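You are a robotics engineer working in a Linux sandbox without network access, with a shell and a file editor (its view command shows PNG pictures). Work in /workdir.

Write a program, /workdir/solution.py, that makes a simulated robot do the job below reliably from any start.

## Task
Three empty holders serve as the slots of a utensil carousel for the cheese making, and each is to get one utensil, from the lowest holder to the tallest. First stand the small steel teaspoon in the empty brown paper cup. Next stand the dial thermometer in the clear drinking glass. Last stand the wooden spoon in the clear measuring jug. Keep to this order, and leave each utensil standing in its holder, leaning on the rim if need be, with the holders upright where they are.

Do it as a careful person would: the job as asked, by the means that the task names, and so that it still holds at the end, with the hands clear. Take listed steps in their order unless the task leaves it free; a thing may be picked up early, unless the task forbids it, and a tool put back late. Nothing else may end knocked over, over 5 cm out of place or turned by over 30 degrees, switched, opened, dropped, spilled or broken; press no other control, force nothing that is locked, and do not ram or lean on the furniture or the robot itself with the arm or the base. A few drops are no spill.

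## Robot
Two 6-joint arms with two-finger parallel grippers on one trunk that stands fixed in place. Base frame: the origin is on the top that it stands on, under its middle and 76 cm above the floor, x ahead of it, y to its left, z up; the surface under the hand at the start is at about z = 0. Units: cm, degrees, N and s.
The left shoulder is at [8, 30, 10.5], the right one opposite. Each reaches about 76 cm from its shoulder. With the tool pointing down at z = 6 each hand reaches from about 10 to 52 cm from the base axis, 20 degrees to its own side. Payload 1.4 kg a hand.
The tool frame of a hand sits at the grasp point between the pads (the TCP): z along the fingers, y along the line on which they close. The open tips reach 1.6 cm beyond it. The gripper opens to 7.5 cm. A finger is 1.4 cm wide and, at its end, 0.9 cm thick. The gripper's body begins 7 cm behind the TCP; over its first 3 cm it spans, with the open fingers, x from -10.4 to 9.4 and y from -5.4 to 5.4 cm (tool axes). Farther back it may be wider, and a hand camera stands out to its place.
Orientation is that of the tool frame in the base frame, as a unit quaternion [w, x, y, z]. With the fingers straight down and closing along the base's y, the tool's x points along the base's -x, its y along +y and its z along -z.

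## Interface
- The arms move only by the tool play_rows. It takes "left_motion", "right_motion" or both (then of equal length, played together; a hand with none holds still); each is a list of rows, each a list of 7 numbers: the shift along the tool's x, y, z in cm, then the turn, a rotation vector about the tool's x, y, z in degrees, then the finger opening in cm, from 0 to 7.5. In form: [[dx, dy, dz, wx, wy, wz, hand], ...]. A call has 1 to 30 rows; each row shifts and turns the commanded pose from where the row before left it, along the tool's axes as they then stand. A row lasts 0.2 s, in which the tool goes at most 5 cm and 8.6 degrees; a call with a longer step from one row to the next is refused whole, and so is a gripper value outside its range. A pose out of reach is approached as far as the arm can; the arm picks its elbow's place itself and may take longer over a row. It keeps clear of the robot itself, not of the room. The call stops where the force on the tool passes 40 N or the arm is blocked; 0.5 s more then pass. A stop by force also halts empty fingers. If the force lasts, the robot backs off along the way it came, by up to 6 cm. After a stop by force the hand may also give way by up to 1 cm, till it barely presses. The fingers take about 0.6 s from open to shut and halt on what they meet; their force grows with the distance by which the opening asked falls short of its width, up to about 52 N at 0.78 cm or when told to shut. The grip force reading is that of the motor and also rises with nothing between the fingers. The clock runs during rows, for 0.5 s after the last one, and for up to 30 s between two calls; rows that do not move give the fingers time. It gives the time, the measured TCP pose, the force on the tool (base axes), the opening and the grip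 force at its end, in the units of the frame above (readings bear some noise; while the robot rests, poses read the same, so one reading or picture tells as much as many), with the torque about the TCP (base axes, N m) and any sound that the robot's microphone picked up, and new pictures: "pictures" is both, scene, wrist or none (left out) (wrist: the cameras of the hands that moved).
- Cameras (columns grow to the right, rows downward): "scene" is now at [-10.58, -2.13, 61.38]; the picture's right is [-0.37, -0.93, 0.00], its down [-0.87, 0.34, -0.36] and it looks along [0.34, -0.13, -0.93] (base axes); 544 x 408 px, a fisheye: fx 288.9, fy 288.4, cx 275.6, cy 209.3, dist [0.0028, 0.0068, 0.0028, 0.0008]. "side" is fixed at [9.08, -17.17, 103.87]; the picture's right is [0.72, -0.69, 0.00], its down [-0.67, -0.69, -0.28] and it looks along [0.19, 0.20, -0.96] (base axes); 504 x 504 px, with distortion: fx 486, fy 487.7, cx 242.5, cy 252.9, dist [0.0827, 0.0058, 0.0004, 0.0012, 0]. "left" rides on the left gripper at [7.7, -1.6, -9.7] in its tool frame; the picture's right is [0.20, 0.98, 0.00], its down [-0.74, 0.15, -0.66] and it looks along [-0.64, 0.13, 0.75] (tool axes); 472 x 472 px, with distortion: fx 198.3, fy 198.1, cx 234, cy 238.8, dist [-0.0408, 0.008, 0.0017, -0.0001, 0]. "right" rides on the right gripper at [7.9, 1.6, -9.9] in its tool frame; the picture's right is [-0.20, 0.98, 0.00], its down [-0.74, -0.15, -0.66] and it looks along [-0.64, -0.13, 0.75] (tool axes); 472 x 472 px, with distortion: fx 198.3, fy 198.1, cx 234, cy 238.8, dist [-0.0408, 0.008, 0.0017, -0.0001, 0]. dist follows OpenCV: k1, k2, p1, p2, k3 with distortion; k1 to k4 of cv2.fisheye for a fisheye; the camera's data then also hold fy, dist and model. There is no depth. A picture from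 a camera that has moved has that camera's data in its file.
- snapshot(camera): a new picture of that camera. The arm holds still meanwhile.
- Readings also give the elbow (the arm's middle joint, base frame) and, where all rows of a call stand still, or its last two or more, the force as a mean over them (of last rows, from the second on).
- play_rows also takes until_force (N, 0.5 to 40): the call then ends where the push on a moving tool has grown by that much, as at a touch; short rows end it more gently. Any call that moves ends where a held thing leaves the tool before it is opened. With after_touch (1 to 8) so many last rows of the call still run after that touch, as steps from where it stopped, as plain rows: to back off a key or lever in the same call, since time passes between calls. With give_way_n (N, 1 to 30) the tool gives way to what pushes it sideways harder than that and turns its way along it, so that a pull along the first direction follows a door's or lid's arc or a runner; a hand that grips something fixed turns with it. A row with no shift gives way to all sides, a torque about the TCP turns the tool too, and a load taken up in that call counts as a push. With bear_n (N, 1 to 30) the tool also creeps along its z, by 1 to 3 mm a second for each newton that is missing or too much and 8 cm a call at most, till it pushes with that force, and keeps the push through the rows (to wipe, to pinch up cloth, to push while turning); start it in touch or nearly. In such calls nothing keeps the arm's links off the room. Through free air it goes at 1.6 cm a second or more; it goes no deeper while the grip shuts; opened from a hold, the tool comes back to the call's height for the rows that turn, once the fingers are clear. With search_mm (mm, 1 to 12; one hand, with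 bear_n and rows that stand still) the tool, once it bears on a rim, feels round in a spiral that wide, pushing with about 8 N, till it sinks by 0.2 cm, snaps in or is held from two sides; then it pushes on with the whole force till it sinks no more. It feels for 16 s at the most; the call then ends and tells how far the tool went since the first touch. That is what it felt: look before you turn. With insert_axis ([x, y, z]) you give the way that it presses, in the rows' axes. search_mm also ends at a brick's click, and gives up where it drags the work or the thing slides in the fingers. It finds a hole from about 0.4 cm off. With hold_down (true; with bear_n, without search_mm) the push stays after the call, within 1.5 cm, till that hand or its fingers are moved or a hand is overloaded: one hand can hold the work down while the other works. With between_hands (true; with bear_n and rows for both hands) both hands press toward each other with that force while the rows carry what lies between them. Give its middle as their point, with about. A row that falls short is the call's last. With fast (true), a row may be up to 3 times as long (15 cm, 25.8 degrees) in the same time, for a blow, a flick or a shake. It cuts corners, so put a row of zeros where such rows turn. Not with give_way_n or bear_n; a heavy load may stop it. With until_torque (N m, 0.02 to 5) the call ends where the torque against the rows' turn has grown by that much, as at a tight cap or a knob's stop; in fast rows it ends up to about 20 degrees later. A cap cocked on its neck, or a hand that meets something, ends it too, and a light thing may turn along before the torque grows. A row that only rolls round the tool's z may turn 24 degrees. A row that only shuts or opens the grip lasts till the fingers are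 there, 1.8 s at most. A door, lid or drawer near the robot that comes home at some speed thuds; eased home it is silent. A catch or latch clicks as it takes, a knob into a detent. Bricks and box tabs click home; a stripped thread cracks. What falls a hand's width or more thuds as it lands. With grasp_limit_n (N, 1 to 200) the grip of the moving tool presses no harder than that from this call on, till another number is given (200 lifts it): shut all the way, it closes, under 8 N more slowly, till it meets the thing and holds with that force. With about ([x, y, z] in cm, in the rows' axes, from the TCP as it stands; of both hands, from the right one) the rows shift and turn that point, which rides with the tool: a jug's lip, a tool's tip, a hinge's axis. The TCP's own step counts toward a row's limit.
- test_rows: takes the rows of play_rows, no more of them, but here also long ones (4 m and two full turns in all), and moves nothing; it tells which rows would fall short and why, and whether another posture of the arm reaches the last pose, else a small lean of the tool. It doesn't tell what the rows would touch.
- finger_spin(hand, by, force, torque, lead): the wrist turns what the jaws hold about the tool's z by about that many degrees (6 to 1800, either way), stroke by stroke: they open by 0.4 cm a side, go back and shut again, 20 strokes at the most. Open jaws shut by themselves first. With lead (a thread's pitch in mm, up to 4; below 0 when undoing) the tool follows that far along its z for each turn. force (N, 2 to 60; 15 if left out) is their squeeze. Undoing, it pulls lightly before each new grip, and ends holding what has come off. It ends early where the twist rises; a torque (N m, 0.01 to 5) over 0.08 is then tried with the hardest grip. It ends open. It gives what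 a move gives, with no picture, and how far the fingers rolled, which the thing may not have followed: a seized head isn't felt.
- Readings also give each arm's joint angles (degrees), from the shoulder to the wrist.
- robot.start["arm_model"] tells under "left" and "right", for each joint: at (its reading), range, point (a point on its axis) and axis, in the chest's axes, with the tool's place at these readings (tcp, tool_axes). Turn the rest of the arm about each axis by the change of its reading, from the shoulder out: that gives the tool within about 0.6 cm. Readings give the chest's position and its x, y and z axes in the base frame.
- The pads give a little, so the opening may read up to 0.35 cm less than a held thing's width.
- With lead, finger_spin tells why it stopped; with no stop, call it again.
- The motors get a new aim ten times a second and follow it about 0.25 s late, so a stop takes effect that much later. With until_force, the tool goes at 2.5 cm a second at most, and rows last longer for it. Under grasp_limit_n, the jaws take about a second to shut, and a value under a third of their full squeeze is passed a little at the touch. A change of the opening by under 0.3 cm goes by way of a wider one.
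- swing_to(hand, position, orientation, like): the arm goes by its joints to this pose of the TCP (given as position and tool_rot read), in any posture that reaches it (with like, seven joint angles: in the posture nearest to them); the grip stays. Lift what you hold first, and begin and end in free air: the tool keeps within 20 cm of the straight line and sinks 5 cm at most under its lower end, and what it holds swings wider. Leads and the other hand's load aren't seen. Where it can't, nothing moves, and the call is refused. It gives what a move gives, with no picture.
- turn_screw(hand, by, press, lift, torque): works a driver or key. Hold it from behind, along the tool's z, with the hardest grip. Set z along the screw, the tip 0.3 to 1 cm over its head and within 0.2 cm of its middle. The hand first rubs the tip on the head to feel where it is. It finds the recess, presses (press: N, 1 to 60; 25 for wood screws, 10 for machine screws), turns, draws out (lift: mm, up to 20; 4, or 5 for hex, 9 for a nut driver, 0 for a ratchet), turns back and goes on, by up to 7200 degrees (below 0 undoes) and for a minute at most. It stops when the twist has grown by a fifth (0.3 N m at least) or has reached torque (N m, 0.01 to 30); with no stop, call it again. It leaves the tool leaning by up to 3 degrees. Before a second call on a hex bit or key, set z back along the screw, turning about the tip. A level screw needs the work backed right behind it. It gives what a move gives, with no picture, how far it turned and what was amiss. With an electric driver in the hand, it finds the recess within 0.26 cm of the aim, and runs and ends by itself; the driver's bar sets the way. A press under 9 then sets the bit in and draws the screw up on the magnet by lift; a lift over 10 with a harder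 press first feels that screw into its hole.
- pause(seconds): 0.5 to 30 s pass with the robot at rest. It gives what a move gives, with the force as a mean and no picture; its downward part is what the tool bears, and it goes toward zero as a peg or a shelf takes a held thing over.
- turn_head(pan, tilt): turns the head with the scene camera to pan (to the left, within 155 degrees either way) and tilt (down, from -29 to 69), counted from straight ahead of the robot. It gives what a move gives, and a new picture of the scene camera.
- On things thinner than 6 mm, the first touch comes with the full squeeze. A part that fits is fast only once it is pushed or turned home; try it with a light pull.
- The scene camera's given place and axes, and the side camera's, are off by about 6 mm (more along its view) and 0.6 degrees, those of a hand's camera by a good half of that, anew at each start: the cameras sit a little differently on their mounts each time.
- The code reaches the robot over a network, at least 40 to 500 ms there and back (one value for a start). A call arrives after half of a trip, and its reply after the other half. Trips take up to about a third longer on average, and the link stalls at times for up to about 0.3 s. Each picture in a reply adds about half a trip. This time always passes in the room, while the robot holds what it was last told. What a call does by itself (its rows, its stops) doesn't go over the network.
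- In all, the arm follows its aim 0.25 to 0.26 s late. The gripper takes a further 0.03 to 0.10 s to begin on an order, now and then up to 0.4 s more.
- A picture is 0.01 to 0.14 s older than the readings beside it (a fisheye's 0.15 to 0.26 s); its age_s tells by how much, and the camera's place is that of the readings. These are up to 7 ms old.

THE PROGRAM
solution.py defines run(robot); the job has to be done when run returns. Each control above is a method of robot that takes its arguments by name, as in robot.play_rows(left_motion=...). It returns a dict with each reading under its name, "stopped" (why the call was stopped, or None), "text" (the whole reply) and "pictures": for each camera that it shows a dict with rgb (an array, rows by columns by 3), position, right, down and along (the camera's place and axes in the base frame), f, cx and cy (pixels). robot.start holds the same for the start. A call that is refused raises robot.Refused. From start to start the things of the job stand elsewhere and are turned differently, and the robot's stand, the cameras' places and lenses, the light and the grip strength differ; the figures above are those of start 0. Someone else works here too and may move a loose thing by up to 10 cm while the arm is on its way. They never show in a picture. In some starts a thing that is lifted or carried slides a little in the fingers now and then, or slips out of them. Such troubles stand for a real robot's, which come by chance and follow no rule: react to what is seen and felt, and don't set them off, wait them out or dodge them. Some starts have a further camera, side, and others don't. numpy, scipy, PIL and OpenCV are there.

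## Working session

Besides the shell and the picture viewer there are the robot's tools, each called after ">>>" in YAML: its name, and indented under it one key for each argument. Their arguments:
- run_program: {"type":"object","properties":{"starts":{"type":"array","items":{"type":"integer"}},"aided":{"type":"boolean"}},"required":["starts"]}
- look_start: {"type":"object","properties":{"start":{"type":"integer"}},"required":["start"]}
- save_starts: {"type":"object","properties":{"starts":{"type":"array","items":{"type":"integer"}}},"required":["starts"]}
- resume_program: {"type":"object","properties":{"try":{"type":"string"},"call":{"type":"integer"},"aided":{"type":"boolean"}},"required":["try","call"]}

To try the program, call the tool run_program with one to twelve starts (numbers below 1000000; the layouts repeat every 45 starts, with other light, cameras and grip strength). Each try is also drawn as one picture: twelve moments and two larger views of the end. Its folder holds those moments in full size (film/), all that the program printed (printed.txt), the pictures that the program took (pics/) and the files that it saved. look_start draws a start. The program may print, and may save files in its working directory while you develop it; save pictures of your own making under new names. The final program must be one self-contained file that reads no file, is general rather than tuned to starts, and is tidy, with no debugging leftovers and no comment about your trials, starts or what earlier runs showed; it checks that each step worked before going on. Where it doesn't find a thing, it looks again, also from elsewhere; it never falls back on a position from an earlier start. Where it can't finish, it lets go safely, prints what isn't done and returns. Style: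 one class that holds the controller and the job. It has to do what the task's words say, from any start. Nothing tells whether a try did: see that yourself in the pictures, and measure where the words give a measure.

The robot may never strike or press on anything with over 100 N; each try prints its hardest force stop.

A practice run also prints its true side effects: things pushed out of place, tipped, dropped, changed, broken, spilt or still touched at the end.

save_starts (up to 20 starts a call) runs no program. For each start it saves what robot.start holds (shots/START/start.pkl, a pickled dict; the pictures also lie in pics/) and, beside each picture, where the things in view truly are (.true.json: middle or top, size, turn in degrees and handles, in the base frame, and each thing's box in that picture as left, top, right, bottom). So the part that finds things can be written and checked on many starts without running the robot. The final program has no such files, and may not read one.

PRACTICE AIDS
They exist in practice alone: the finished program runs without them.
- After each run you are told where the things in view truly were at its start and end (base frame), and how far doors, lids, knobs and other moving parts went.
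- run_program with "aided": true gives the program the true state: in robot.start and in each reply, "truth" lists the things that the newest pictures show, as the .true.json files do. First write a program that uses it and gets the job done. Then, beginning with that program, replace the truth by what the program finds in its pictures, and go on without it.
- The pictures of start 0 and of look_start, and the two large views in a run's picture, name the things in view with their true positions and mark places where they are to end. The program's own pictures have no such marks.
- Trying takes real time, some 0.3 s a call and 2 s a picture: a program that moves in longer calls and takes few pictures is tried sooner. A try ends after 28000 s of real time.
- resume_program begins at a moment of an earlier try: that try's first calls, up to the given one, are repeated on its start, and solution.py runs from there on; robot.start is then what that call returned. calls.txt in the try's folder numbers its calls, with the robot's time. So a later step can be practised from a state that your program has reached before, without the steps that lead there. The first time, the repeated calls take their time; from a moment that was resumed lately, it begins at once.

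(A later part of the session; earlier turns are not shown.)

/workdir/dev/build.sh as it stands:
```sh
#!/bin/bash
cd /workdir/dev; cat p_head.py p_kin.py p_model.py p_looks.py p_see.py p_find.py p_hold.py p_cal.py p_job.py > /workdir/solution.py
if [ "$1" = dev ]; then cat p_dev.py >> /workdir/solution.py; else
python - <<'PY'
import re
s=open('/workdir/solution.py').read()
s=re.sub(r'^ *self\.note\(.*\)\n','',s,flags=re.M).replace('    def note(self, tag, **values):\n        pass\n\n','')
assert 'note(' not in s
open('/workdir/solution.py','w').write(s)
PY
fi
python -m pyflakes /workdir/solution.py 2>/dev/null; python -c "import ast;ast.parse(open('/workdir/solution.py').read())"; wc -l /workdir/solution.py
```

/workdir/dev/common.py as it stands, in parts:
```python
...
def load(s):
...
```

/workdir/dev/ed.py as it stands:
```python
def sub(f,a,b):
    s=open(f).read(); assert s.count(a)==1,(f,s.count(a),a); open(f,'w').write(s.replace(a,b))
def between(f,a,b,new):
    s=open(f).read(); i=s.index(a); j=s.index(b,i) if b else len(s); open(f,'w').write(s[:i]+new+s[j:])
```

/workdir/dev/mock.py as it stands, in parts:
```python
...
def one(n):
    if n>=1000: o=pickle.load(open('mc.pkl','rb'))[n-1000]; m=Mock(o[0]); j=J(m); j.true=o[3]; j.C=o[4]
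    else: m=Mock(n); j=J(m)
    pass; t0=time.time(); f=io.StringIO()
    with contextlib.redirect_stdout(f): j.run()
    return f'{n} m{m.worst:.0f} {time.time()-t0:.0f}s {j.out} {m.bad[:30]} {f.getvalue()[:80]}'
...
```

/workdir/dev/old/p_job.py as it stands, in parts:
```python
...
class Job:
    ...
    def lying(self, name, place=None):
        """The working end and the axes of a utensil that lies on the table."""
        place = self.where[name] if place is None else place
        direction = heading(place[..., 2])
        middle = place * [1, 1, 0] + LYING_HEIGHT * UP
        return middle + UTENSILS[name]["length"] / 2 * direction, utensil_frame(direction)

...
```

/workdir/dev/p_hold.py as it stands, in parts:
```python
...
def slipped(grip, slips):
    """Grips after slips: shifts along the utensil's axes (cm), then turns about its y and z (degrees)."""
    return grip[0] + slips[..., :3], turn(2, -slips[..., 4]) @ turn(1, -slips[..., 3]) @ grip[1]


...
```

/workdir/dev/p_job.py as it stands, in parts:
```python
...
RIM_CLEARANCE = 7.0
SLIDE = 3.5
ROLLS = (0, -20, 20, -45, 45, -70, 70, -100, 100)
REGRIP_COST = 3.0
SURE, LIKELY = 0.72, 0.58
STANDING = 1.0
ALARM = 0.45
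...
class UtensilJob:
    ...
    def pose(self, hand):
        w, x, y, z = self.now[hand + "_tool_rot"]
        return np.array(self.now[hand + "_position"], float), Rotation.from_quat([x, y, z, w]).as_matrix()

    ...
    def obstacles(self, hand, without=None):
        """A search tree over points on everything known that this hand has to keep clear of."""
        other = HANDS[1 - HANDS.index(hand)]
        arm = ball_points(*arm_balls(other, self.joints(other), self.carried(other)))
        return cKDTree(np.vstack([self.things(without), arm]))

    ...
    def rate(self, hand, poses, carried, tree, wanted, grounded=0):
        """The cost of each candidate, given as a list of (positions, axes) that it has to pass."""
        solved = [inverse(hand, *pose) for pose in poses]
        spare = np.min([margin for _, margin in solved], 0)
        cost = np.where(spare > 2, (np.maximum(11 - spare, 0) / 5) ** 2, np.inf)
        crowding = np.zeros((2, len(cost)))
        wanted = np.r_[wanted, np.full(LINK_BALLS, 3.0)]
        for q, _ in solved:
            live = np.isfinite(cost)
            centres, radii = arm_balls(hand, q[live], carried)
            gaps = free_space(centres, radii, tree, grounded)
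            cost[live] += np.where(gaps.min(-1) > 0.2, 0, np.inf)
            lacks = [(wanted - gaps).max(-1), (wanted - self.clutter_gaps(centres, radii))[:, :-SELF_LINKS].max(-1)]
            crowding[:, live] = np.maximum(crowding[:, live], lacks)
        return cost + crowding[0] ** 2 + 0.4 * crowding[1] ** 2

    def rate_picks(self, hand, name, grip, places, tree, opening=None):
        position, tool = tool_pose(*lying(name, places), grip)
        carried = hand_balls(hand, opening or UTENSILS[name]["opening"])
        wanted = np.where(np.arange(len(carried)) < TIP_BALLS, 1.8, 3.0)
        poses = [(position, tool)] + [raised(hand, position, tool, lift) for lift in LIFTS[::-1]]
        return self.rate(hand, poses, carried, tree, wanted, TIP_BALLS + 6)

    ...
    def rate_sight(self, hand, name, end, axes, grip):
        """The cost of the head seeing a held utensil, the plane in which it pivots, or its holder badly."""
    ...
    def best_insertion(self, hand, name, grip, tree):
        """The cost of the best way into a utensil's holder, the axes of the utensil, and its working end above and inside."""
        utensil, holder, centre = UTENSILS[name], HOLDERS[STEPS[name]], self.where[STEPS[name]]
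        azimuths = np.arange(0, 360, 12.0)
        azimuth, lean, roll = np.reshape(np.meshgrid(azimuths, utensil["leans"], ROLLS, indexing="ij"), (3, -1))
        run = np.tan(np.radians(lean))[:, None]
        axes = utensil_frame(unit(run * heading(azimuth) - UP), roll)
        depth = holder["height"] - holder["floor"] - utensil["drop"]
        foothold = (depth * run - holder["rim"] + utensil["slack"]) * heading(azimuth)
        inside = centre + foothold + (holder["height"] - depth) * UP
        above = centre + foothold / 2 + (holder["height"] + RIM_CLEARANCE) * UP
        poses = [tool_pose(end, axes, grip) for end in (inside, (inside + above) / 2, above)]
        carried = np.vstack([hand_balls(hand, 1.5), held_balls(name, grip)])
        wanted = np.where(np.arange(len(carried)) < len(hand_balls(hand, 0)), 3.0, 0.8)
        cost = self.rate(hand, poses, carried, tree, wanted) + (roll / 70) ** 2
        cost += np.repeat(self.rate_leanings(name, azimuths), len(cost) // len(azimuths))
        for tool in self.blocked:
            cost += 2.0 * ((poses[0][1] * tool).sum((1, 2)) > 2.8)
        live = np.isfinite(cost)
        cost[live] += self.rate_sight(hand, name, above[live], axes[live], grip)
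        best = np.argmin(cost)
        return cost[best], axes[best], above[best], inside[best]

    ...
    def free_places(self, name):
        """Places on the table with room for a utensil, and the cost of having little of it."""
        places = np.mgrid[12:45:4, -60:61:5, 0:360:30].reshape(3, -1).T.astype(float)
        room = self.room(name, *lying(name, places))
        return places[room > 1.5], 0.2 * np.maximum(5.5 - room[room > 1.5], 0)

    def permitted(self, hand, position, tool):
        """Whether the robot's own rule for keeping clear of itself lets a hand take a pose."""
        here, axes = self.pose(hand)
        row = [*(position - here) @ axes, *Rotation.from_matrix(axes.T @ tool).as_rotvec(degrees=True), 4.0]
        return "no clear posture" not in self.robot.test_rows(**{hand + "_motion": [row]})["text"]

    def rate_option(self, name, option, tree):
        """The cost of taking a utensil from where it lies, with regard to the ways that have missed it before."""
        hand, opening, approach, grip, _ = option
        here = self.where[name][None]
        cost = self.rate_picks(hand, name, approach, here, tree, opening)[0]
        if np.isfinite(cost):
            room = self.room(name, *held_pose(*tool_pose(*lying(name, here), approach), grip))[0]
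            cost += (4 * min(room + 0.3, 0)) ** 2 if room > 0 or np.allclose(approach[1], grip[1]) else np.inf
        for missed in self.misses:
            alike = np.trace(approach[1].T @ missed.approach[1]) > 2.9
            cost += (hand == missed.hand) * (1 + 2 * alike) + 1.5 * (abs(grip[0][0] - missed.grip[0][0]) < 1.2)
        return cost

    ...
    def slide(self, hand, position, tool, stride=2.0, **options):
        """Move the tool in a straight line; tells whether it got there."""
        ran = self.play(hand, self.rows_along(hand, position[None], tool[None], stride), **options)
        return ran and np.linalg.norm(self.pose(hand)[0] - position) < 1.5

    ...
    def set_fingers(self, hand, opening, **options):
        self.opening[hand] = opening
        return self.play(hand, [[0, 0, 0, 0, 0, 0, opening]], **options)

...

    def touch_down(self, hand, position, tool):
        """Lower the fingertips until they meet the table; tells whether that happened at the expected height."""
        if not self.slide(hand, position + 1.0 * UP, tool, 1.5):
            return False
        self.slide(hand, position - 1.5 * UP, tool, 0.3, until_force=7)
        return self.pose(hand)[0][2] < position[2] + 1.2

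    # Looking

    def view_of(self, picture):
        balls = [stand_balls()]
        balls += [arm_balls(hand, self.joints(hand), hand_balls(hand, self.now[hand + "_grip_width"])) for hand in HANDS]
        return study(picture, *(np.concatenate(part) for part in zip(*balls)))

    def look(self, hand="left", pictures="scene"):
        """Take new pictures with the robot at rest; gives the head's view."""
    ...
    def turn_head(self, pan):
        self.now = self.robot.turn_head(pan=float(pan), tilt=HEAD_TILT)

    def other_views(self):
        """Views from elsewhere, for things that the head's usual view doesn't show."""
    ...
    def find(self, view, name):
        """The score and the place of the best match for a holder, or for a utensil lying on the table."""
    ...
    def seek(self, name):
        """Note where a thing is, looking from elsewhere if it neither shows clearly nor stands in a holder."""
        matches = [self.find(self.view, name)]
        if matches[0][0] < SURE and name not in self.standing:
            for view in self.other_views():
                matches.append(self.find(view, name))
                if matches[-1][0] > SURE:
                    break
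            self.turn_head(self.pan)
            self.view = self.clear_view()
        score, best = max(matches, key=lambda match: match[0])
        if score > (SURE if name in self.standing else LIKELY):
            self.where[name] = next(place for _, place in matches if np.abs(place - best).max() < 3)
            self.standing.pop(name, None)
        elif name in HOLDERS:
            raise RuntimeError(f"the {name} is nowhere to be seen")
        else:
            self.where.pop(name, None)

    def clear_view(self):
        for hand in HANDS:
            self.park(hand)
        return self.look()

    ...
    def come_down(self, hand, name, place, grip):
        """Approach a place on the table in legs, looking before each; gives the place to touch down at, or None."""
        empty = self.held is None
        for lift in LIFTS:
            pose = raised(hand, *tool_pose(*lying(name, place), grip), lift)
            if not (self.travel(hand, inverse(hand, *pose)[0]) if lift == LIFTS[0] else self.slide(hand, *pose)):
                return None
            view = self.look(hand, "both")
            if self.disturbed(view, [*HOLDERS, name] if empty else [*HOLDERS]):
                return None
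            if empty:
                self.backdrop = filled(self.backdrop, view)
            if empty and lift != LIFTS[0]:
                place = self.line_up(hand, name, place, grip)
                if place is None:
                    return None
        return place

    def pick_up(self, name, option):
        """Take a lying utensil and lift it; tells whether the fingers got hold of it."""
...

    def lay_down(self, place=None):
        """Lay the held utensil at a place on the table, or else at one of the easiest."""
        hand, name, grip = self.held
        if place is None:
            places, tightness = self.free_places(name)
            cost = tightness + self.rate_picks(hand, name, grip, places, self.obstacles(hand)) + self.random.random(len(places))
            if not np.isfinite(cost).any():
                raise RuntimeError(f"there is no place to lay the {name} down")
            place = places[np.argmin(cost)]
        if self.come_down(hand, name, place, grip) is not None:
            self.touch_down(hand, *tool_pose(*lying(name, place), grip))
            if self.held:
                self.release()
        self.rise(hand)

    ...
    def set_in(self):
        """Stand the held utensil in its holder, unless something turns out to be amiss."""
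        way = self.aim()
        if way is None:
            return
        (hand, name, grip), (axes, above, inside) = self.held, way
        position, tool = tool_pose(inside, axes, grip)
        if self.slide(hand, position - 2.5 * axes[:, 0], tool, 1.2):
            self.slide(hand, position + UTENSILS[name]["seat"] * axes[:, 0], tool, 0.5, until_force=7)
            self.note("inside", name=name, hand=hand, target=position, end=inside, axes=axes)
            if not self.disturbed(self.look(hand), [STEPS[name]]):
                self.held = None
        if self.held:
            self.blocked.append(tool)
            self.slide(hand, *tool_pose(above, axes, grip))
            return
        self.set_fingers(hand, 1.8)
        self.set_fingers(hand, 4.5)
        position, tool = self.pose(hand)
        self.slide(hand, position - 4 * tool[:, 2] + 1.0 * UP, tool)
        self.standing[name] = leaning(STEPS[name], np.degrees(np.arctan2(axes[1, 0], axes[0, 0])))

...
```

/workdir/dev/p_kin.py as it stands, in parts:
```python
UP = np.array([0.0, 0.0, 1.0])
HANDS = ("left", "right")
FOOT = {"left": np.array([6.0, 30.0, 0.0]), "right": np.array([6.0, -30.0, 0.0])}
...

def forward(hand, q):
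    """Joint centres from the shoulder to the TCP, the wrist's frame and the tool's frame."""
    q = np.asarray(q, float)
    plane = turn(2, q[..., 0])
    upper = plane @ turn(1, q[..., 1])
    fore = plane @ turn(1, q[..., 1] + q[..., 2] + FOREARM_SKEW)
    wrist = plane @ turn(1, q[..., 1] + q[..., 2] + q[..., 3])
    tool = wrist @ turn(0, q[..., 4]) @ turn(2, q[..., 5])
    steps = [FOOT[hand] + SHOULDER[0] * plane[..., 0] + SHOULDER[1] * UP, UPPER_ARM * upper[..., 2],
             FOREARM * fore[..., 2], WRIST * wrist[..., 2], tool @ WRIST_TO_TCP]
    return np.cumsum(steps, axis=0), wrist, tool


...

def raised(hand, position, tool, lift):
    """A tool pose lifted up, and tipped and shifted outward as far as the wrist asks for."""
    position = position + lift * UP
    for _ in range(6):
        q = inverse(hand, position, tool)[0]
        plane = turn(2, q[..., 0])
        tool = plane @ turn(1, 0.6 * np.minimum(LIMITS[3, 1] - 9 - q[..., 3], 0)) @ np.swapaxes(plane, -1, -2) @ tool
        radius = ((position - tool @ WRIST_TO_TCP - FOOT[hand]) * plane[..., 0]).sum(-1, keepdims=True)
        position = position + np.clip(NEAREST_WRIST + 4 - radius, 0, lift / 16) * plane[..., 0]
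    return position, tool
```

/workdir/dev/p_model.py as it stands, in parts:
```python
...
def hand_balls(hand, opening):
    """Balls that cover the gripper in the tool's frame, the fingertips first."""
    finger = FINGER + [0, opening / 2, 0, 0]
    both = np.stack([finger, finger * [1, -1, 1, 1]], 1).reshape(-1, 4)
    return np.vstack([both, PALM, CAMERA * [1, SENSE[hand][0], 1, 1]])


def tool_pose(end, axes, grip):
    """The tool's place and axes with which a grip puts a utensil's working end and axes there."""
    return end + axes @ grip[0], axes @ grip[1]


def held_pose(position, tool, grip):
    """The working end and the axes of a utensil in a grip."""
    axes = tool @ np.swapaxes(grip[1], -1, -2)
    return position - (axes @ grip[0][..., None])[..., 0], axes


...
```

```bash
cd /workdir/dev; cat p_hold.py p_cal.py p_dev.py; cut -c1-200 p_looks.py; cat mock.py; cat ed.py
```

```text
def holder_pattern(spec):
    """Samples of a holder seen along +x: its outlines as polylines, then points in its mouth and on its wall."""
    def on_cone(angles, rise, part=1.0):
        rise = np.reshape(rise, (-1, 1))
        return part * (spec["foot"] + (spec["rim"] - spec["foot"]) * rise) * heading(angles) + spec["height"] * rise * UP

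    down = np.linspace(0.9, 0.1, 7)
    outlines = [on_cone(np.linspace(-103, 103, 15), 1), on_cone(np.linspace(103, 257, 12), 1), on_cone(103, down),
                on_cone(np.linspace(103, 257, 10), 0), on_cone(257, down[::-1])]
    mouth = on_cone(np.arange(0, 360, 45), 1, 0.55)
    wall = on_cone(np.tile([135, 165, 195, 225], 3), np.repeat([0.2, 0.45, 0.7], 4))
    return outlines, mouth, wall


def holder_cues(view, spec, centres):
    """For each place of a holder: how well its outlines and its tones are met."""
    away = centres - view["position"]
    axes = turn(2, np.degrees(np.arctan2(away[:, 1], away[:, 0]))).transpose(0, 2, 1)
    outlines, mouth, wall = holder_pattern(spec)
    far, near, left, foot, right = (np.mean(line_cues(view, points[:, :-1], points[:, 1:]), -1)
                                    for points in (centres[:, None] + outline @ axes for outline in outlines))
    misfit = [np.minimum(np.abs(sample(view["tones"], project(view, centres[:, None] + points @ axes))[..., 0] - tone), 0.5).mean(1)
              for points, tone in zip((mouth, wall), spec["tones"])]
    return np.vstack([far, near, (left + right) / 2, foot, misfit]).T


def holder_scores(view, name, grid):
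    return np.array([holder_cues(view, HOLDERS[name], row) for row in grid]) @ HOLDER_LOOKS[name]


def match_holder(view, name, window, step):
    """The score and the place (x, y, 0) of the best match for a holder within a window."""
    grid = table_grid(window, step, 0.0)
    scores = holder_scores(view, name, grid)
    return scores.max(), grid.reshape(-1, 3)[np.argmax(scores)]


def refine(view, name, place):
    """The score and the place of the best match for a thing close to a place."""
    if name in UTENSILS:
        return match_utensil(view, name, around(place, 1.0), place[2] + np.arange(-4, 4.1, 0.5), 0.12)
    return match_holder(view, name, around(place, 1.0), 0.1)


def locate_holder(view, name):
    """The score and the place of the best match for a holder in the whole work area."""
    return refine(view, name, match_holder(view, name, WORK_AREA, 0.4)[1])


def locate_utensil(view, name, middle):
    """The score and the place of the best match for a lying utensil; it is expected in front of the holders' middle."""
    window = (0, 56), (middle[1] - 72, middle[1] + 72)
    score, place = refine(view, name, match_utensil(view, name, window, np.arange(0, 360, 3.0), 0.35)[1])
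    return score - remoteness(place, window), place


def shift_of(before, after, name, place):
    """How strongly two views suggest that a thing has left its place, or has turned up near it."""
    if name in UTENSILS:
        return refine(before, name, place)[0] - refine(after, name, place)[0]
    grid = table_grid(around(place, 11.25), 0.45, 0.0)
    old, new = holder_scores(before, name, grid), holder_scores(after, name, grid)
    there = np.linalg.norm(grid - place, axis=-1) < 1.5
    return (old - maximum_filter(new, 5))[there].max() + (new - maximum_filter(old, 5)).max()


def possible_handles(view, centre):
    """Points on the jug's handle in all directions that the view leaves open. The handle shows as a pale bar."""
    yaws = np.arange(0, 360, 5.0)
    handles = jug_handle(centre, yaws)

    def coolness(shift):
        pixels = project(view, handles[:, 2:] + shift)
        return np.where(sample(view["shown"], pixels) > 0.99, sample(view["tones"], pixels)[..., 0], np.nan)

    bare = np.all([np.abs(coolness(out * heading(yaws)[:, None])) < 0.05 for out in (-0.5, 0, 0.5)], 0).any(1)
    aside = 1.3 * unit(np.cross(centre - view["position"], UP))
    bar = np.nan_to_num(np.clip(coolness(0) - np.maximum(coolness(aside), coolness(-aside)), -0.1, 0.15)).mean(1)
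    return handles[bar > 0.08 if bar.max() > 0.1 else ~bare].reshape(-1, 3)


def clutter_distances(view, known, extra):
    """Distances, on a grid of 1 cm, from whatever else may stand on the table, and from some extra points.

    A spot counts as taken for most of the way up to where the view shows bare table, or a known thing, behind it.
    """
    foreign = np.uint8(blur(np.abs(view["tones"][..., 0]), 1.2) > 0.1)
    foreign = cv2.morphologyEx(foreign, cv2.MORPH_CLOSE, np.ones((5, 5)))
    foreign = cv2.morphologyEx(foreign * np.uint8(without(view, known)["shown"]), cv2.MORPH_OPEN, np.ones((5, 5)))
    layers = [sample(foreign | (view["shown"] < min(z, 1)), project(view, table_grid(CLUTTER_AREA, 1.0, 1.4 * z + 0.5)))
              for z in range(CLUTTER_HEIGHT)]
    solid = np.pad(np.logical_and.accumulate(np.dstack(layers), 2), ((0, 0), (0, 0), (0, 12)))
    solid[tuple(np.int32(np.round(extra - CLUTTER_CORNER)).T)] = True
    return distance_transform_edt(~solid) - 0.5


def rod_evidence(view, name, ends, axes):
    """For poses of a utensil: the apparent length (cm) over which a new rod shows there, less that over which none does."""
    spec = UTENSILS[name]
    along = np.arange(0.2, spec["length"], 0.4)
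    points = ends[:, None] - along[:, None] * axes[:, None, :, 0]
    aside = np.cross(unit(points - view["position"]), axes[:, None, :, 0])
    apparent = 0.4 * np.linalg.norm(aside, axis=-1)
    aside = unit(aside) * (np.interp(along, *np.transpose(spec["outline"]))[:, None] + 0.6)
    left, middle, right = (sample(view["new"], project(view, points + side * aside)) for side in (-1, 0, 1))
    ridge = np.clip((middle - (left + right) / 2) / spec["contrast"], -1, 1) - 0.25
    return (apparent * ridge * sample(view["shown"], project(view, points))).sum(1)


def best_fit(score, spread, random):
    """The numbers with the highest score, sought in ever narrower clouds that start round zero."""
    cloud = random.normal(0, spread, (4000, len(spread))) * random.choice([0.3, 1.0], (4000, len(spread)))
    for scale in (0.15, 0.1, 0.05, 0.02):
        best = cloud[np.argsort(score(cloud))[-int(300 * scale):]]
        cloud = np.vstack([best, random.choice(best, 800) + random.normal(0, np.multiply(scale, spread), (800, len(spread)))])
    return cloud[np.argmax(score(cloud))]


def slipped(grip, slips):
    """Grips after slips: shifts along the utensil's axes (cm), then turns about its y and z (degrees)."""
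    return grip[0] + slips[..., :3], turn(2, -slips[..., 4]) @ turn(1, -slips[..., 3]) @ grip[1]


def seen_slip(view, name, position, tool, grip, random):
    """How a held utensil has slipped in the fingers, and the evidence for it. It mostly slides and pivots downward."""
    overhang = -grip[0][0] - UTENSILS[name]["balance"]
    down = np.array([4.0, 0.7, 0.7, 40 if overhang > -2 else 10, 3.0])
    up = np.array([1.2, 0.7, 0.7, 40 if overhang < 2 else 10, 3.0])

    def evidence(slips):
        return rod_evidence(view, name, *held_pose(position, tool, slipped(grip, slips)))

    def score(slips):
        rarity = ((slips / np.where(slips < 0, down, up)) ** 2).sum(1) / 2
        rarity += 0.7 * np.log1p((slips[:, [0, 3]] / [1.0, 4.0]) ** 2).sum(1)
        return evidence(slips) - 0.3 * rarity

    slip = best_fit(score, [2.0, 0.8, 0.8, 25, 4], random)
    return slip, evidence(slip[None])[0]


def seen_leaning(view, name, centre, random):
    """The pose, from the holder's middle, in which a utensil shows best in its holder, and the evidence for it."""
    holder = STEPS[name]

    def poses(numbers):
        foothold = numbers[:, 0] + 1j * numbers[:, 1]
        return leaning(holder, numbers[:, 2], foothold / np.maximum(np.abs(foothold) / (HOLDERS[holder]["foot"] - 0.5), 1))

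    def evidence(numbers):
        ends, axes = poses(numbers)
        return rod_evidence(view, name, centre + ends, axes)

    numbers = best_fit(evidence, [4, 4, 180], random)[None]
    return [part[0] for part in poses(numbers)], evidence(numbers)[0]


def remounted(picture, error):
    """A picture whose camera is shifted (cm) and turned (degrees) about its own axes."""
    axes = np.array([picture["right"], picture["down"], picture["along"]], float)
    right, down, along = Rotation.from_rotvec(error[3:], degrees=True).as_matrix().T @ axes
    return dict(picture, position=picture["position"] + error[:3] @ axes, right=right, down=down, along=along)


def mount_error(picture):
    """How the head's camera sits on its mount, told from the inner ends of the plates under the arms."""
    view = study(picture, np.zeros((0, 3)), np.zeros(0))
    shifts = table_grid(around((0, 0), 3.5), 0.08, 0.0).reshape(-1, 1, 3)
    corners = np.array([(3.4, 5.5, 0), (3.4, 9.4, 0), (2.8, 10, 0), (-2.8, 10, 0), (-3.4, 9.4, 0), (-3.4, 5.5, 0)])
    outlines = np.array([foot + [-0.1, 0, 0.5] - np.sign(foot[1]) * np.linspace(corners[:-1], corners[1:], 4, axis=1)
                         for foot in FOOT.values()])
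    fits = np.array([np.sum(line_cues(view, shifts + outline[:, :-1].reshape(-1, 3), shifts + outline[:, 1:].reshape(-1, 3)), 0)
                     for outline in outlines]).mean(2)
    fits -= 0.4 * ((shifts - shifts[np.argmax(fits.max(0))]) ** 2).sum((1, 2))
    marks = [(end, project(view, end + shifts[np.argmax(fit), 0]))
             for end, fit in zip(outlines[:, 2].mean(1), fits) if fit.max() > 1.3]

    def misfit(error):
        misses = [(project(remounted(view, error), mark) - pixel) / 0.3 for mark, pixel in marks]
        return np.concatenate(misses + [error / MOUNT_SPREAD])

    return least_squares(misfit, np.full(6, 0.1), diff_step=0.1).x


class Dev(UtensilJob):
    def __init__(self, robot):
        super().__init__(robot)
        self.log = []

    def note(self, tag, **values):
        self.log.append(dict(tag=tag, now={k: v for k, v in self.now.items() if k not in ("pictures", "text")}, held=self.held, **values))

    def play(self, hand, rows, **options):
        had = self.held
        ok = super().play(hand, rows, **options)
        if had: self.note("carry", w=self.now[had[0] + "_grip_width"], g=self.now[had[0] + "_grip_force"])
        if not ok and "until_force" not in options:
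            print("STOP", self.now["clock"], (self.now["stopped"] or "")[:70][30:], had and had[1], self.now[hand + "_grip_width"])
        return ok

    def set_fingers(self, hand, opening, **options):
        ok = super().set_fingers(hand, opening, **options)
        if "pictures" not in options: self.note("fingers", hand=hand, opening=opening)
        return ok

    def release(self, **options):
        self.note("release", w=self.now[self.held[0] + "_grip_width"], g=self.now[self.held[0] + "_grip_force"])
        super().release(**options)

    def look(self, hand="left", pictures="scene"):
        view = super().look(hand, pictures)
        import sys
        self.note("look", hand=hand, pictures=self.now["pictures"], caller=sys._getframe(1).f_code.co_name, mount=self.mount, where=dict(self.where))
        return view

    def slide(self, hand, position, tool, *a, **k):
        ok = super().slide(hand, position, tool, *a, **k)
        p, R = self.pose(hand)
        self.note("slide", miss=p - position, turn=Rotation.from_matrix(R @ tool.T).as_rotvec(degrees=True), force="until_force" in k, ok=ok)
        return ok

    def disturbed(self, view, names):
        d = super().disturbed(view, names)
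        if d: print("disturbed", self.now["clock"], [n[:4] for n in names], np.round(self.log[-1]["shifts"], 2))
        return d


def run(robot):
    import pickle, time
    job = Dev(robot)
    try:
        job.run()
    finally:
        print("clock", job.now["clock"], "cpu", round(time.process_time()))
        pickle.dump(job.log, open("log.pkl", "wb"))
# For each part of a lying utensil: where it begins, the height at which its outline is seen, and the weights of an
# edge there, a cooler inside, a yellower inside, a lighter inside and foreign tones around. A good match gives 1.
UTENSIL_LOOKS = {
    "teaspoon": [(0, 1.15, 0.21, 0.15, -0.28, -0.15, -1.0), (4.7, 1.3, 0.13, 0.03, 0.0, -0.12, -1.2),
                 (9.3, 0.65, 0.19, 0.03, -0.08, -0.24, -2.2)],
    "dial thermometer": [(0, 0.7, 0.22, 0.60, -0.69, -0.34, -1.8), (19.3, 1.15, 0.05, 0.25, -0.46, 0.0, -1.5)],
    "wooden spoon": [(0, 1.0, 0.26, -0.25, 1.35, 0.5, -2.2), (8.6, 0.6, 0.36, 0.0, 1.2, 0.25, -6.4)],
}
# For a holder: the weights of an edge and of a cooler inside at the far rim, the near rim, the sides and the foot,
# then those of the misfit of its tones in the mouth and on the wall.
HOLDER_LOOKS = {
    "paper cup": (0.16, -0.03, 0.24, -0.23, 0.12, 0.0, 0.16, -0.05, -0.45, -0.22),
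    "drinking glass": (0.42, -0.05, 0.22, 0.26, 0.11, 0.16, 0.16, 0.25, -0.98, -1.19),
    "measuring jug": (0.16, 0.12, 0.15, -0.16, 0.17, 0.31, 0.13, 0.1, -0.51, -0.63),
}
from common import *
import traceback,time,sys,io,contextlib
exec(''.join(open('/workdir/dev/'+f).read() for f in ['p_head.py','p_kin.py','p_model.py','p_looks.py','p_see.py','p_find.py','p_hold.py','p_cal.py','p_job.py']))
np.set_printoptions(precision=1,suppress=True,linewidth=200)
class Mock:
    Refused=KeyboardInterrupt
    def __init__(s,n):
        d,s.T,s.A=load(n); s.start=d; s.st=dict(d,stopped=None); s.rows=0; s.worst=99; s.jump=0; s.name=None; s.bad=''
    def play_rows(s,left_motion=None,right_motion=None,**k):
        s.st=dict(s.st)
        for h,rows in(('left',left_motion),('right',right_motion)):
            if rows is None: continue
            assert len(rows)<=30
            p=np.array(s.st[h+'_position'],float); w,x,y,z=s.st[h+'_tool_rot']; R=Rotation.from_quat([x,y,z,w]).as_matrix()
            q0=inverse(h,p,R)[0]
            for r in rows:
                assert np.linalg.norm(r[:3])<=5 and np.linalg.norm(r[3:6])<=8.6,r
                p=p+R@r[:3]; R=R@Rotation.from_rotvec(r[3:6],degrees=True).as_matrix(); s.rows+=1
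                q,m=inverse(h,p,R)
                if m<0.5 and m<s.worst: s.bad=f'{[f.name for f in traceback.extract_stack()[-5:-2]]} {q} {p}'
                s.worst=min(s.worst,m); s.jump=max(s.jump,np.abs(q-q0).max()); q0=q
                if k.get('until_force') and p[2]<1.9: break
            x,y,z,w=Rotation.from_matrix(R).as_quat()
            s.st[h+'_position']=p; s.st[h+'_tool_rot']=[w,x,y,z]; s.st[h+'_joint angles']=np.insert(q*SENSE[h]+[0,0,0,0,90,0],2,0); s.st[h+'_grip_width']=rows[-1][6] or np.mean(UTENSILS[s.name]['held'])
        return s.st
    def turn_head(s,**k): return s.st
def truth_place(t):
    p=np.array([*t['centre'][:2],t['yaw']],float)
    if t['name']=='measuring jug': p[:2]-=1.4*heading(t['yaw'])[:2]
    return p*([1,1,0] if t['name'] in HOLDERS else 1)
mount_error=lambda p: np.zeros(6)
seen_slip=lambda *a:(np.zeros(5),5); changes=lambda *a:None; without=lambda v,*a:v; filled=without
class J(UtensilJob):
    def __init__(s,r):
        super().__init__(r); s.true={n:truth_place(r.T[n]) for n in [*HOLDERS,*UTENSILS]}; s.out=''
        s.view=dict(position=np.array([-12,0,62.]))
        solid=np.zeros((80,175,33),bool); P=[jug_handle(s.true['measuring jug'],np.array([r.T['measuring jug']['yaw']]))[0]]
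        if 'paper cup of salt' in r.T: P.append(cone_points(np.r_[r.T['paper cup of salt']['centre'][:2],0],HOLDERS['paper cup']))
        solid[tuple(np.int32(np.round(np.vstack(P)-CLUTTER_CORNER)).clip(0).T)]=True; s.C=distance_transform_edt(~solid)-0.5
    def survey(s,t=None):
        for h in HANDS: s.park(h)
        s.where={n:p for n,p in s.true.items() if n not in s.standing and not(s.held and s.held[1]==n)}; s.clutter=s.C
    def look(s,*a): return s.view
    def past_load(s,v,*a): return v
    def disturbed(s,*a): return False
    def line_up(s,h,n,place,g): s.robot.name=n; return place
    def lay_down(s,place=None): n=s.held[1]; super().lay_down(place); s.true[n]=place; s.out+=' LAY'
    def route(s,h,g,c):
        t0=time.time(); p=super().route(h,g,c)
        if p is None: s.out+=f' NOWAY{c}({time.time()-t0:.0f}s)'
        return p
    def note(s,tag,**v):
        if tag=='slip': p,R=s.pose(s.held[0]); pass
        if tag=='choose': s.out+=' | c%.1f'%v['cost']
        if tag=='insertion': s.out+=' '+s.held[0][0]+'%.0f'%(-s.held[2][0][0])
def one(n):
    if n>=1000: o=pickle.load(open('mc.pkl','rb'))[n-1000]; m=Mock(o[0]); j=J(m); j.true=o[3]; j.C=o[4]
    else: m=Mock(n); j=J(m)
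    pass; t0=time.time(); f=io.StringIO()
    with contextlib.redirect_stdout(f): j.run()
    return f'{n} m{m.worst:.0f} {time.time()-t0:.0f}s {j.out} {m.bad[:30]} {f.getvalue()[:80]}'
if __name__=='__main__':
    from multiprocessing import Pool
    with Pool(2) as p:
        for o in p.imap(one,[int(a) for a in sys.argv[1:]] or range(45)): print(o,flush=True)
def sub(f,a,b):
    s=open(f).read(); assert s.count(a)==1,(f,s.count(a),a); open(f,'w').write(s.replace(a,b))
def between(f,a,b,new):
    s=open(f).read(); i=s.index(a); j=s.index(b,i) if b else len(s); open(f,'w').write(s[:i]+new+s[j:])
```

```bash
cd /workdir/dev; cat q9.py; ls /workdir | head -50; ls /workdir/tries 2>/dev/null | tail -50 | tr '\n' ' '
```

```text
from an import *
seen=set()
for f in sorted(sum((glob.glob(f'/workdir/runs/{k}*/log.pkl') for k in sys.argv[1:]),[])):
    L=pickle.load(open(f,'rb'))
    for i,e in enumerate(L):
        if e['tag']!='slide': continue
        n=e['now']; far=[k for k in n if 'reach' in k]; early=e['force'] and not e['held'] and e['miss'][2]>2.4
        if not(far or early): continue
        h=far[0].split()[0] if far else min(HANDS,key=lambda h:n[h+'_position'][2]); key=(f,h,tuple(np.round(np.array(n[h+'_position'])/6)))
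        if key in seen or '143' in f: continue
        seen.add(key); q=joints(n,h); c,r=arm_balls(h,q,hand_balls(h,n[h+'_grip_width'])); o=''
        for g in HANDS:
            sh=forward(g,joints(n,g))[0][0]; d=np.linalg.norm(c[:-4]-sh,axis=1)-r[:-4]; a=np.linalg.norm(c[:-4]-(FOOT[g]+[0,0,1]*np.clip(c[:-4],0,10)),axis=1)-r[:-4]
            if d.min()<14: o+=f' {g[0]} sh{d.min():.1f}@{d.argmin()} ax{a.min():.1f}@{a.argmin()}'
        print(f[14:17],f[23:26],'%.0f'%n['clock'],h[0],'FAR' if far else 'early',n[h+'_position'],q.round(),'m',e['miss'],o,n[h+'_contact_force'] if early else '')
dev
good_032.py
pics
runs
shots
solution.py
start0
view
```

```bash
cd /workdir/dev; cat > q10.py <<'EOF'
from an import *
rows=[]
for f in sorted(sum((glob.glob(f'/workdir/runs/{k}*/log.pkl') for k in sys.argv[1:]),[])):
    L=pickle.load(open(f,'rb'))
    for i,e in enumerate(L):
        if e['tag']!='slide' or not e['force']: continue
        n=e['now']; h=min(HANDS,key=lambda h:n[h+'_position'][2])
        if n[h+'_position'][2]>6: continue
        nxt=[x['tag'] for x in L[i+1:i+9]]
        g=[x for x in L[i+1:i+9] if x['tag']=='gripped']
        rows.append((e['miss'][2]-1.5,f[14:17],f[23:26],n['clock'],bool(e['held']),g[0]['now'][h+'_grip_width'] if g else -1, g[0]['name'][:4] if g else '',bool(n['stopped'])))
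rows.sort()
a=np.array([r[0] for r in rows]); print(len(a),np.percentile(a,[0,2,10,25,50,75,90,95,98,100]))
for r in rows[:6]+rows[-26:]: print('%.2f'%r[0],*r[1:])
EOF
python q10.py 028 029 030 031 033
```

```text
Traceback (most recent call last):
  File "/workdir/dev/q10.py", line 6, in <module>
    if e['tag']!='slide' or not e['force']: continue
       ~^^^^^^^
TypeError: list indices must be integers or slices, not str
```

```bash
cd /workdir/dev; ls /workdir/runs | tr '\n' ' '| tail -c 1500; echo; python q10.py 030 031 033
```

```text
004_start0 005_start0 005_start3 006_start0 006_start3 007_start0 007_start3 008_start0 008_start1 008_start4 008_start5 008_start6 011_start100 011_start101 011_start102 012_start0 012_start102 012_start5 013_start102 014_start102 015_start102 016_start102 017_start100 017_start101 017_start102 017_start103 017_start104 017_start105 018_start102 019_start102 020_start102 021_start106 021_start107 021_start108 021_start109 021_start110 021_start111 021_start112 021_start113 022_start100 022_start110 022_start112 022_start114 022_start115 022_start116 022_start117 022_start118 022_start119 022_start120 023_start101 023_start112 023_start119 024_start117 024_start121 024_start122 024_start123 024_start124 024_start125 024_start126 024_start127 024_start128 024_start129 024_start130 024_start132 025_start123 026_start123 027_start123 028_start123 029_start123 030_start130 031_start120 031_start123 031_start130 031_start131 031_start132 031_start133 031_start134 031_start135 031_start136 031_start137 032_start138 032_start139 033_start140 033_start141 033_start142 033_start143 033_start144 033_start145 033_start146 033_start147 033_start148 033_start149 033_start150 033_start151 034_start0 035_start0 Traceback (most recent call last):
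  File "/workdir/dev/q10.py", line 6, in <module>
    if e['tag']!='slide' or not e['force']: continue
       ~^^^^^^^
TypeError: list indices must be integers or slices, not str
```

```bash
cd /workdir/dev; python q10.py 031 033
```

```text
119 [-0.3 -0.1  0.   0.1  0.3  0.6  1.   1.3  1.8  2. ]
-0.34 031 132 63.8 False 0.48 teas True
-0.23 033 141 112.8 False 0.66 teas True
-0.08 033 149 267.7 False 0.2 dial True
-0.07 031 120 433.7 False 1.04 wood True
-0.05 031 120 182.3 False 0.22 dial True
-0.03 033 142 110.4 False 0.22 dial True
0.66 031 136 340.7 False 1.05 wood True
0.67 031 136 382.4 False 1.05 wood True
0.68 033 141 150.5 True -1  True
0.68 033 149 81.0 False 0.52 teas True
0.71 031 132 210.6 False 1.04 wood True
0.72 033 140 176.2 False 1.01 wood True
0.75 031 137 51.1 False 0.55 teas True
0.79 031 130 46.8 False 0.62 teas True
0.80 031 123 209.4 False 1.02 wood True
0.80 033 146 51.5 False 0.54 teas True
0.80 033 150 211.6 True -1  True
0.89 033 149 224.1 True -1  True
0.93 033 146 296.5 False 1.03 wood True
1.00 033 150 360.8 False 1.0 wood True
1.04 031 130 86.8 False 0.59 teas False
1.25 033 143 184.8 False -1  True
1.25 033 143 559.5 False -1  True
1.25 033 149 363.9 False -1  True
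1.26 033 143 355.9 False -1  True
1.27 033 143 685.1 False -1  True
1.29 033 143 956.0 False -1  True
1.41 033 143 918.9 False -1  True
1.65 033 148 129.1 False -1  False
1.94 033 143 268.8 False -1  False
2.00 033 143 514.7 False -1  False
2.05 033 143 435.2 False -1  False
```

```bash
cd /workdir/dev; mkdir -p old/c6; cp p_*.py old/c6/; cat > e1.py <<'EOF'
from ed import *
f='p_job.py'
# 1 self-clearance
sub(f,'''        return places[room > 1.5], 0.2 * np.maximum(5.5 - room[room > 1.5], 0)
''','''        cost = 0.2 * np.maximum(5.5 - room, 0) + 0.3 * np.maximum(NEAR_FOOT - foot_distance(places), 0)
        return places[room > 1.5], cost[room > 1.5]
''')
sub(f,'''        """Places on the table with room for a utensil, and the cost of having little of it."""''',
'''        """Places on the table with room for a utensil, and the cost of having little of it or an arm's foot nearby."""''')
between(f,'''        here = self.where[name][None]
        cost = self.rate_picks(hand, name, approach''','''        for missed in self.misses:''','''        here = self.where[name][None]
        cost = self.rate_picks(hand, name, approach, here, tree, opening)[0]
        position, tool = tool_pose(*lying(name, here), approach)
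        if np.isfinite(cost):
            room = self.room(name, *held_pose(position, tool, grip))[0]
            cost += (4 * min(room + 0.3, 0)) ** 2 if room > 0 or np.allclose(approach[1], grip[1]) else np.inf
        if np.isfinite(cost) and foot_distance(position)[0] < NEAR_FOOT + 4:
            cost += 0 if self.permitted(hand, position[0] - 0.5 * UP, tool[0], opening) else np.inf
''')
sub(f,'def permitted(self, hand, position, tool):','def permitted(self, hand, position, tool, opening):')
sub(f,'as_rotvec(degrees=True), 4.0]','as_rotvec(degrees=True), opening]')
sub(f,'REGRIP_COST = 3.0\n','REGRIP_COST = 3.0\nNEAR_FOOT = 19.0\n')
sub('p_kin.py','''def forward(hand, q):''','''def foot_distance(places):
    """How far places on the table are from the nearer of the arms' feet."""
    return np.min([np.linalg.norm((places - foot)[..., :2], axis=-1) for foot in FOOT.values()], 0)


def forward(hand, q):''')
# 2 agreement
between(f,'''        matches = [self.find(self.view, name)]''','''        if score > (SURE if name in self.standing''','''        matches = [self.find(self.view, name)]
        if matches[0][0] < SURE and name not in self.standing:
            for view in self.other_views():
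                matches.append(self.find(view, name))
                if matches[-1][0] > SURE:
                    break
            else:
                matches = [(score + AGREEMENT * (sum(alike(place, other) for _, other in matches) - 1), place)
                           for score, place in matches]
            self.turn_head(self.pan)
            self.view = self.clear_view()
        score, best = max(matches, key=lambda match: match[0])
''')
sub(f,'if np.abs(place - best).max() < 3)','if alike(place, best))')
sub(f,'SURE, LIKELY = 0.72, 0.58\n','SURE, LIKELY, AGREEMENT = 0.72, 0.58, 0.05\n')
sub(f,'''            alike = np.trace(approach[1].T @ missed.approach[1]) > 2.9
            cost += (hand == missed.hand) * (1 + 2 * alike)''','''            same_turn = np.trace(approach[1].T @ missed.approach[1]) > 2.9
            cost += (hand == missed.hand) * (1 + 2 * same_turn)''')
sub('p_find.py','''def shift_of(''','''def alike(place, other):
    """Whether two matches (x, y, yaw) are of the same thing at the same place."""
    return np.linalg.norm((place - other)[:2]) < 3 and abs((place[2] - other[2] + 180) % 360 - 180) < 6


def shift_of(''')
sub(f,'''                if place is None:
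                    return None
        return place
''','''                if place is None:
                    del self.where[name]
                    return None
        return place
''')
# 3, 4 retreat and way in
sub(f,'''        above = centre + foothold / 2 + (holder["height"] + RIM_CLEARANCE) * UP
''','''        above = centre - foothold * RIM_CLEARANCE / depth + (holder["height"] + RIM_CLEARANCE) * UP
''')
sub(f,'''        live = np.isfinite(cost)
        cost[live] += self.rate_sight(hand, name, above[live], axes[live], grip)
''','''        live = np.isfinite(cost)
        cost[live] += self.rate_sight(hand, name, above[live], axes[live], grip)
        seated = tool_pose((inside + utensil["seat"] * axes[..., 0])[live], axes[live], grip)
        spread = hand_balls(hand, RELEASE_OPENING)
        cost[live] += 0.5 * self.rate(hand, [seated, withdrawn(*seated)], spread, tree, np.full(len(spread), 2.5))
''')
sub(f,'''        self.set_fingers(hand, 4.5)
        position, tool = self.pose(hand)
        self.slide(hand, position - 4 * tool[:, 2] + 1.0 * UP, tool)
''','''        self.set_fingers(hand, RELEASE_OPENING)
        self.slide(hand, *withdrawn(*self.pose(hand)))
''')
sub(f,'SLIDE = 3.5\n','SLIDE = 3.5\nRELEASE_OPENING = 4.5\n')
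sub('p_kin.py','''def raised(''','''def withdrawn(position, tool):
    """A tool pose with the fingers drawn back from what they held."""
    return position - 4 * tool[..., 2] + 1.0 * UP, tool


def raised(''')
# 5
between(f,'''        self.slide(hand, position - 1.5 * UP, tool, 0.3, until_force=7)''','''    # Looking''','''        for _ in range(2):
            self.slide(hand, position - 1.5 * UP, tool, 0.3, until_force=7)
            if self.pose(hand)[0][2] < position[2] + 1.1:
                return True
        return False

''')
# 6
between(f,'''    def lay_down(self, place=None):''','''        if self.come_down(hand, name, place, grip) is not None:''','''    def easy_place(self, hand, name, grip):
        """One of the easiest places to lay a held utensil at, and the grip once the table has turned it back."""
        (places, tightness), tree = self.free_places(name), self.obstacles(hand)
        pivots = np.arange(-75, 76, 15)
        grips = [slipped(grip, np.array([0, 0, 0, pivot, 0])) for pivot in pivots]
        cost = np.array([self.rate_picks(hand, name, turned, places, tree) for turned in grips])
        cost += (pivots[:, None] / 15) ** 2 + tightness + self.random.random(len(places))
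        if not np.isfinite(cost).any():
            raise RuntimeError(f"there is no place to lay the {name} down")
        way, spot = np.unravel_index(np.argmin(cost), cost.shape)
        return places[spot], grips[way]

    def lay_down(self, place=None):
        """Lay the held utensil at a place on the table, or else at an easy one."""
        hand, name, grip = self.held
        if place is None:
            place, grip = self.easy_place(hand, name, grip)
''')
EOF
python e1.py && ./build.sh dev; sed -i 's/    def turn_head(s,\*\*k): return s.st/    def turn_head(s,**k): return s.st\n    def test_rows(s,**k): s.tests=getattr(s,"tests",0)+1; return dict(text="")/; s/{m.bad\[:30\]}/t{getattr(m,"tests",0)} {m.bad[:30]}/' mock.py; python an.py 150 340 420 | tail -40
```

```text
231 345 come_d sh0.02,0.00,0.01,0.59 s0.1/0
234 350 come_d sh0.01,0.03,0.01,0.40 lu 0.95 a-1.2 l2.8 y-3 s0.3/0
238 355 come_d sh0.01,0.03,0.02,0.43 lu 1.04 a-3.2 l-0.4 y0 s0.1/0 s0.3/0 T!2.5/0
244 362 pick_u sh0.39 GRIP r wood w1.0 d[0.3 0.5 0.8] s0.8/2 s0.3/1 i2.5
255 374 aim w1.0 tiperr [-2.2 -0.9 -7.7] SLIP 14.4 [-0.1 -1.3 -0.4 39.8 -0.7] sh0.05,0.06,0.03 iinfTraceback (most recent call last):
  File "/workdir/dev/e1.py", line 48, in <module>
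    sub('p_find.py','''def shift_of(''','''def alike(place, other):
    ~~~^^^^^^^^^^^^^^^^^^^^^^^^^^^^^^^^^^^^^^^^^^^^^^^^^^^^^^^^^^^^
        """Whether two matches (x, y, yaw) are of the same thing at the same place."""
        ^^^^^^^^^^^^^^^^^^^^^^^^^^^^^^^^^^^^^^^^^^^^^^^^^^^^^^^^^^^^^^^^^^^^^^^^^^^^^^
    ...<2 lines>...
    
    
    def shift_of(''')
    ^^^^^^^^^^^^^^^^^
  File "/workdir/dev/ed.py", line 2, in sub
    s=open(f).read(); assert s.count(a)==1,(f,s.count(a),a); open(f,'w').write(s.replace(a,b))
                             ^^^^^^^^^^^^^
AssertionError: ('p_find.py', 0, 'def shift_of(')
```

```bash
cd /workdir/dev; cp old/c6/p_*.py .; sed -i "s/sub('p_find.py','''def shift_of/sub('p_hold.py','''def shift_of/" e1.py; python e1.py && ./build.sh dev; export OMP_NUM_THREADS=1 OPENBLAS_NUM_THREADS=1; time python mock.py
```

```text
1399 /workdir/solution.py
0 m4 10s  | c0.5 l9 | c1.7 r18 | c1.2 l22 t40  
1 m4 10s  | c2.3 r10 | c2.3 l16 | c0.6 l19 t26  
2 m5 14s  | c6.2 LAY | c0.2 r10 | c2.0 r18 | c1.0 l19 t15  
3 m5 9s  | c0.5 l9 | c2.6 r16 | c0.7 l19 t18  
4 m4 21s  | c4.5 LAY | c0.3 r10 | c6.2 LAY | c1.2 r16 | c2.8 r18 t27  
5 m4 9s  | c0.4 r10 | c1.3 l16 | c2.2 l22 t49  
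6 m4 9s  | c0.5 l9 | c2.3 r16 | c0.7 l19 t75  
7 m4 19s  | c0.3 r10 | c5.0 LAY | c1.6 r16 | c0.7 l19 t71  
8 m4 15s  | c6.0 LAY | c0.1 r10 | c1.3 r17 | c0.6 l19 t6  
9 m4 11s  | c0.3 r10 | c1.6 r18 | c2.8 r18 t83  
10 m4 10s  | c0.5 l9 | c3.5 r17 | c0.8 l19 t29  
11 m5 15s  | c4.1 LAY | c0.2 r10 | c1.4 r16 | c1.5 l19 t85  
12 m4 11s  | c0.3 r10 | c2.0 l17 | c0.7 l19 t77  
13 m5 16s  | c1.9 l9 | c5.1 LAY | c1.7 r18 | c0.7 l19 t19  
14 m5 21s  | c3.9 LAY | c0.2 r10 | c5.4 LAY | c1.7 l17 | c2.5 r18 t49  
15 m5 18s  | c0.2 r10 | c5.5 LAY | c2.0 r17 | c3.0 r18 t59  
16 m1 18s  | c0.3 r10 | c5.4 LAY | c1.9 r17 | c0.7 l19 t34  
17 m4 8s  | c0.3 r10 | c1.4 r17 | c2.2 l22 t49  
18 m4 9s  | c0.4 r10 | c1.5 r18 | c0.6 l19 t31  
19 m5 10s  | c0.2 l10 | c1.5 r17 | c0.7 l19 t70  
20 m4 9s  | c0.2 l10 | c2.0 r18 | c0.7 l19 t21  
21 m7 12s  | c4.2 LAY | c0.2 r10 | c3.4 r16 | c1.2 l19 t26  
22 m4 9s  | c0.7 l9 | c3.4 r16 | c0.7 l19 t30  
23 m6 9s  | c0.7 r9 | c3.6 r17 | c2.5 r19 t44  
24 m2 9s  | c1.3 r9 | c3.7 r16 | c1.5 l22 t22  
25 m4 12s  | c9.2 LAY | c0.2 l10 | c1.6 r17 | c0.7 l19 t106  
26 m4 13s  | c2.0 l10 | c2.2 l16 | c4.9 LAY | c1.1 l19 t31  
27 m4 9s  | c0.4 r10 | c1.7 r17 | c2.6 r18 t45  
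28 m-2 14s  | c5.0 LAY | c0.2 l10 | c2.9 r17 | c0.6 l19 t45 ['begin', 'rise', 'slide'] [ 0 
29 m2 14s  | c0.9 l9 | c5.2 LAY | c1.8 r17 | c0.6 l19 t36  
30 m5 8s  | c0.7 l9 | c2.0 l16 | c2.3 l19 t34  
31 m5 7s  | c0.2 l10 | c1.4 l17 | c2.3 l19 t0  
32 m4 17s  | c1.0 l9 | c5.1 LAY | c1.4 r17 | c0.7 l19 t48  
33 m4 9s  | c2.1 r12 | c1.7 r17 | c0.7 l19 t35  
34 m4 17s  | c4.0 LAY | c0.1 r10 | c3.4 r17 | c0.7 l19 t56  
35 m3 16s  | c0.2 r10 | c5.0 LAY | c1.6 r16 | c0.7 l19 t50  
36 m4 7s  | c0.5 l9 | c1.6 r17 | c0.7 l19 t72  
37 m4 7s  | c0.7 l9 | c2.1 r17 | c2.4 r19 t36  
38 m4 7s  | c0.5 r10 | c2.0 l18 | c0.6 l19 t2  
39 m4 7s  | c0.2 r10 | c1.4 r17 | c0.9 l19 t0  
40 m4 7s  | c0.5 l9 | c1.4 l16 | c0.7 l19 t86  
41 m4 14s  | c0.3 r10 | c4.6 LAY | c1.3 r16 | c1.0 l19 t11  
42 m7 7s  | c0.3 l10 | c1.4 l17 | c1.1 l19 t24  
43 m4 13s  | c0.3 r10 | c4.7 LAY | c1.4 r16 | c0.8 l19 t29  
44 m4 8s  | c0.5 r10 | c3.0 r16 | c1.3 r19 t86  
real	4m26.148s
user	8m38.019s
sys	0m2.648s
```

```bash
cd /workdir/dev; cat x9.py; ls /workdir/runs/035_start0; head -c 2500 /workdir/runs/035_start0/printed.txt
```

```text
def run(robot):
    import pickle
    job = UtensilJob(robot)
    for hand in HANDS:
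        job.rise(hand); job.park(hand)
    rng = np.random.default_rng(1); out = []; name = "teaspoon"
    job.where = {"paper cup": np.array([37., -18, 0]), "drinking glass": np.array([52., -3, 0]), "measuring jug": np.array([48., 15, 0])}
    options = grip_options(name) + grip_options(name, True); texts = []
    real = robot.test_rows
    class R:
        def test_rows(self, **k):
            r = real(**k); texts.append(r["text"]); return r
    job.robot = R()
    while len(out) < 40:
        place = FOOT["right"] + rng.uniform(8, 19) * heading(rng.uniform(-10, 100)); place[2] = rng.uniform(0, 360)
        job.where[name] = place
        if np.linalg.norm((job.surface(name) - FOOT["right"])[:, :2], axis=1).min() < 5: continue
        trees = {h: job.obstacles(h, name) for h in HANDS}
        cost = np.array([job.rate_option(name, o, trees[o.hand]) + 0.4 * o.cost for o in options]); res = []
        for k in np.argsort(cost)[:60]:
            if not np.isfinite(cost[k]): break
            o = options[k]; p, t = tool_pose(*lying(name, place), o.approach)
            res.append((k, cost[k], job.permitted(o.hand, p - 0.5 * UP, t)))
            if res[-1][2] and o.opening < 4.5: break
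        out.append((place, np.isfinite(cost).sum(), res))
    pickle.dump((out, texts), open("probe.pkl", "wb"))
calls.txt
film
film.png
pics
printed.txt
probe.pkl
solution.py
```

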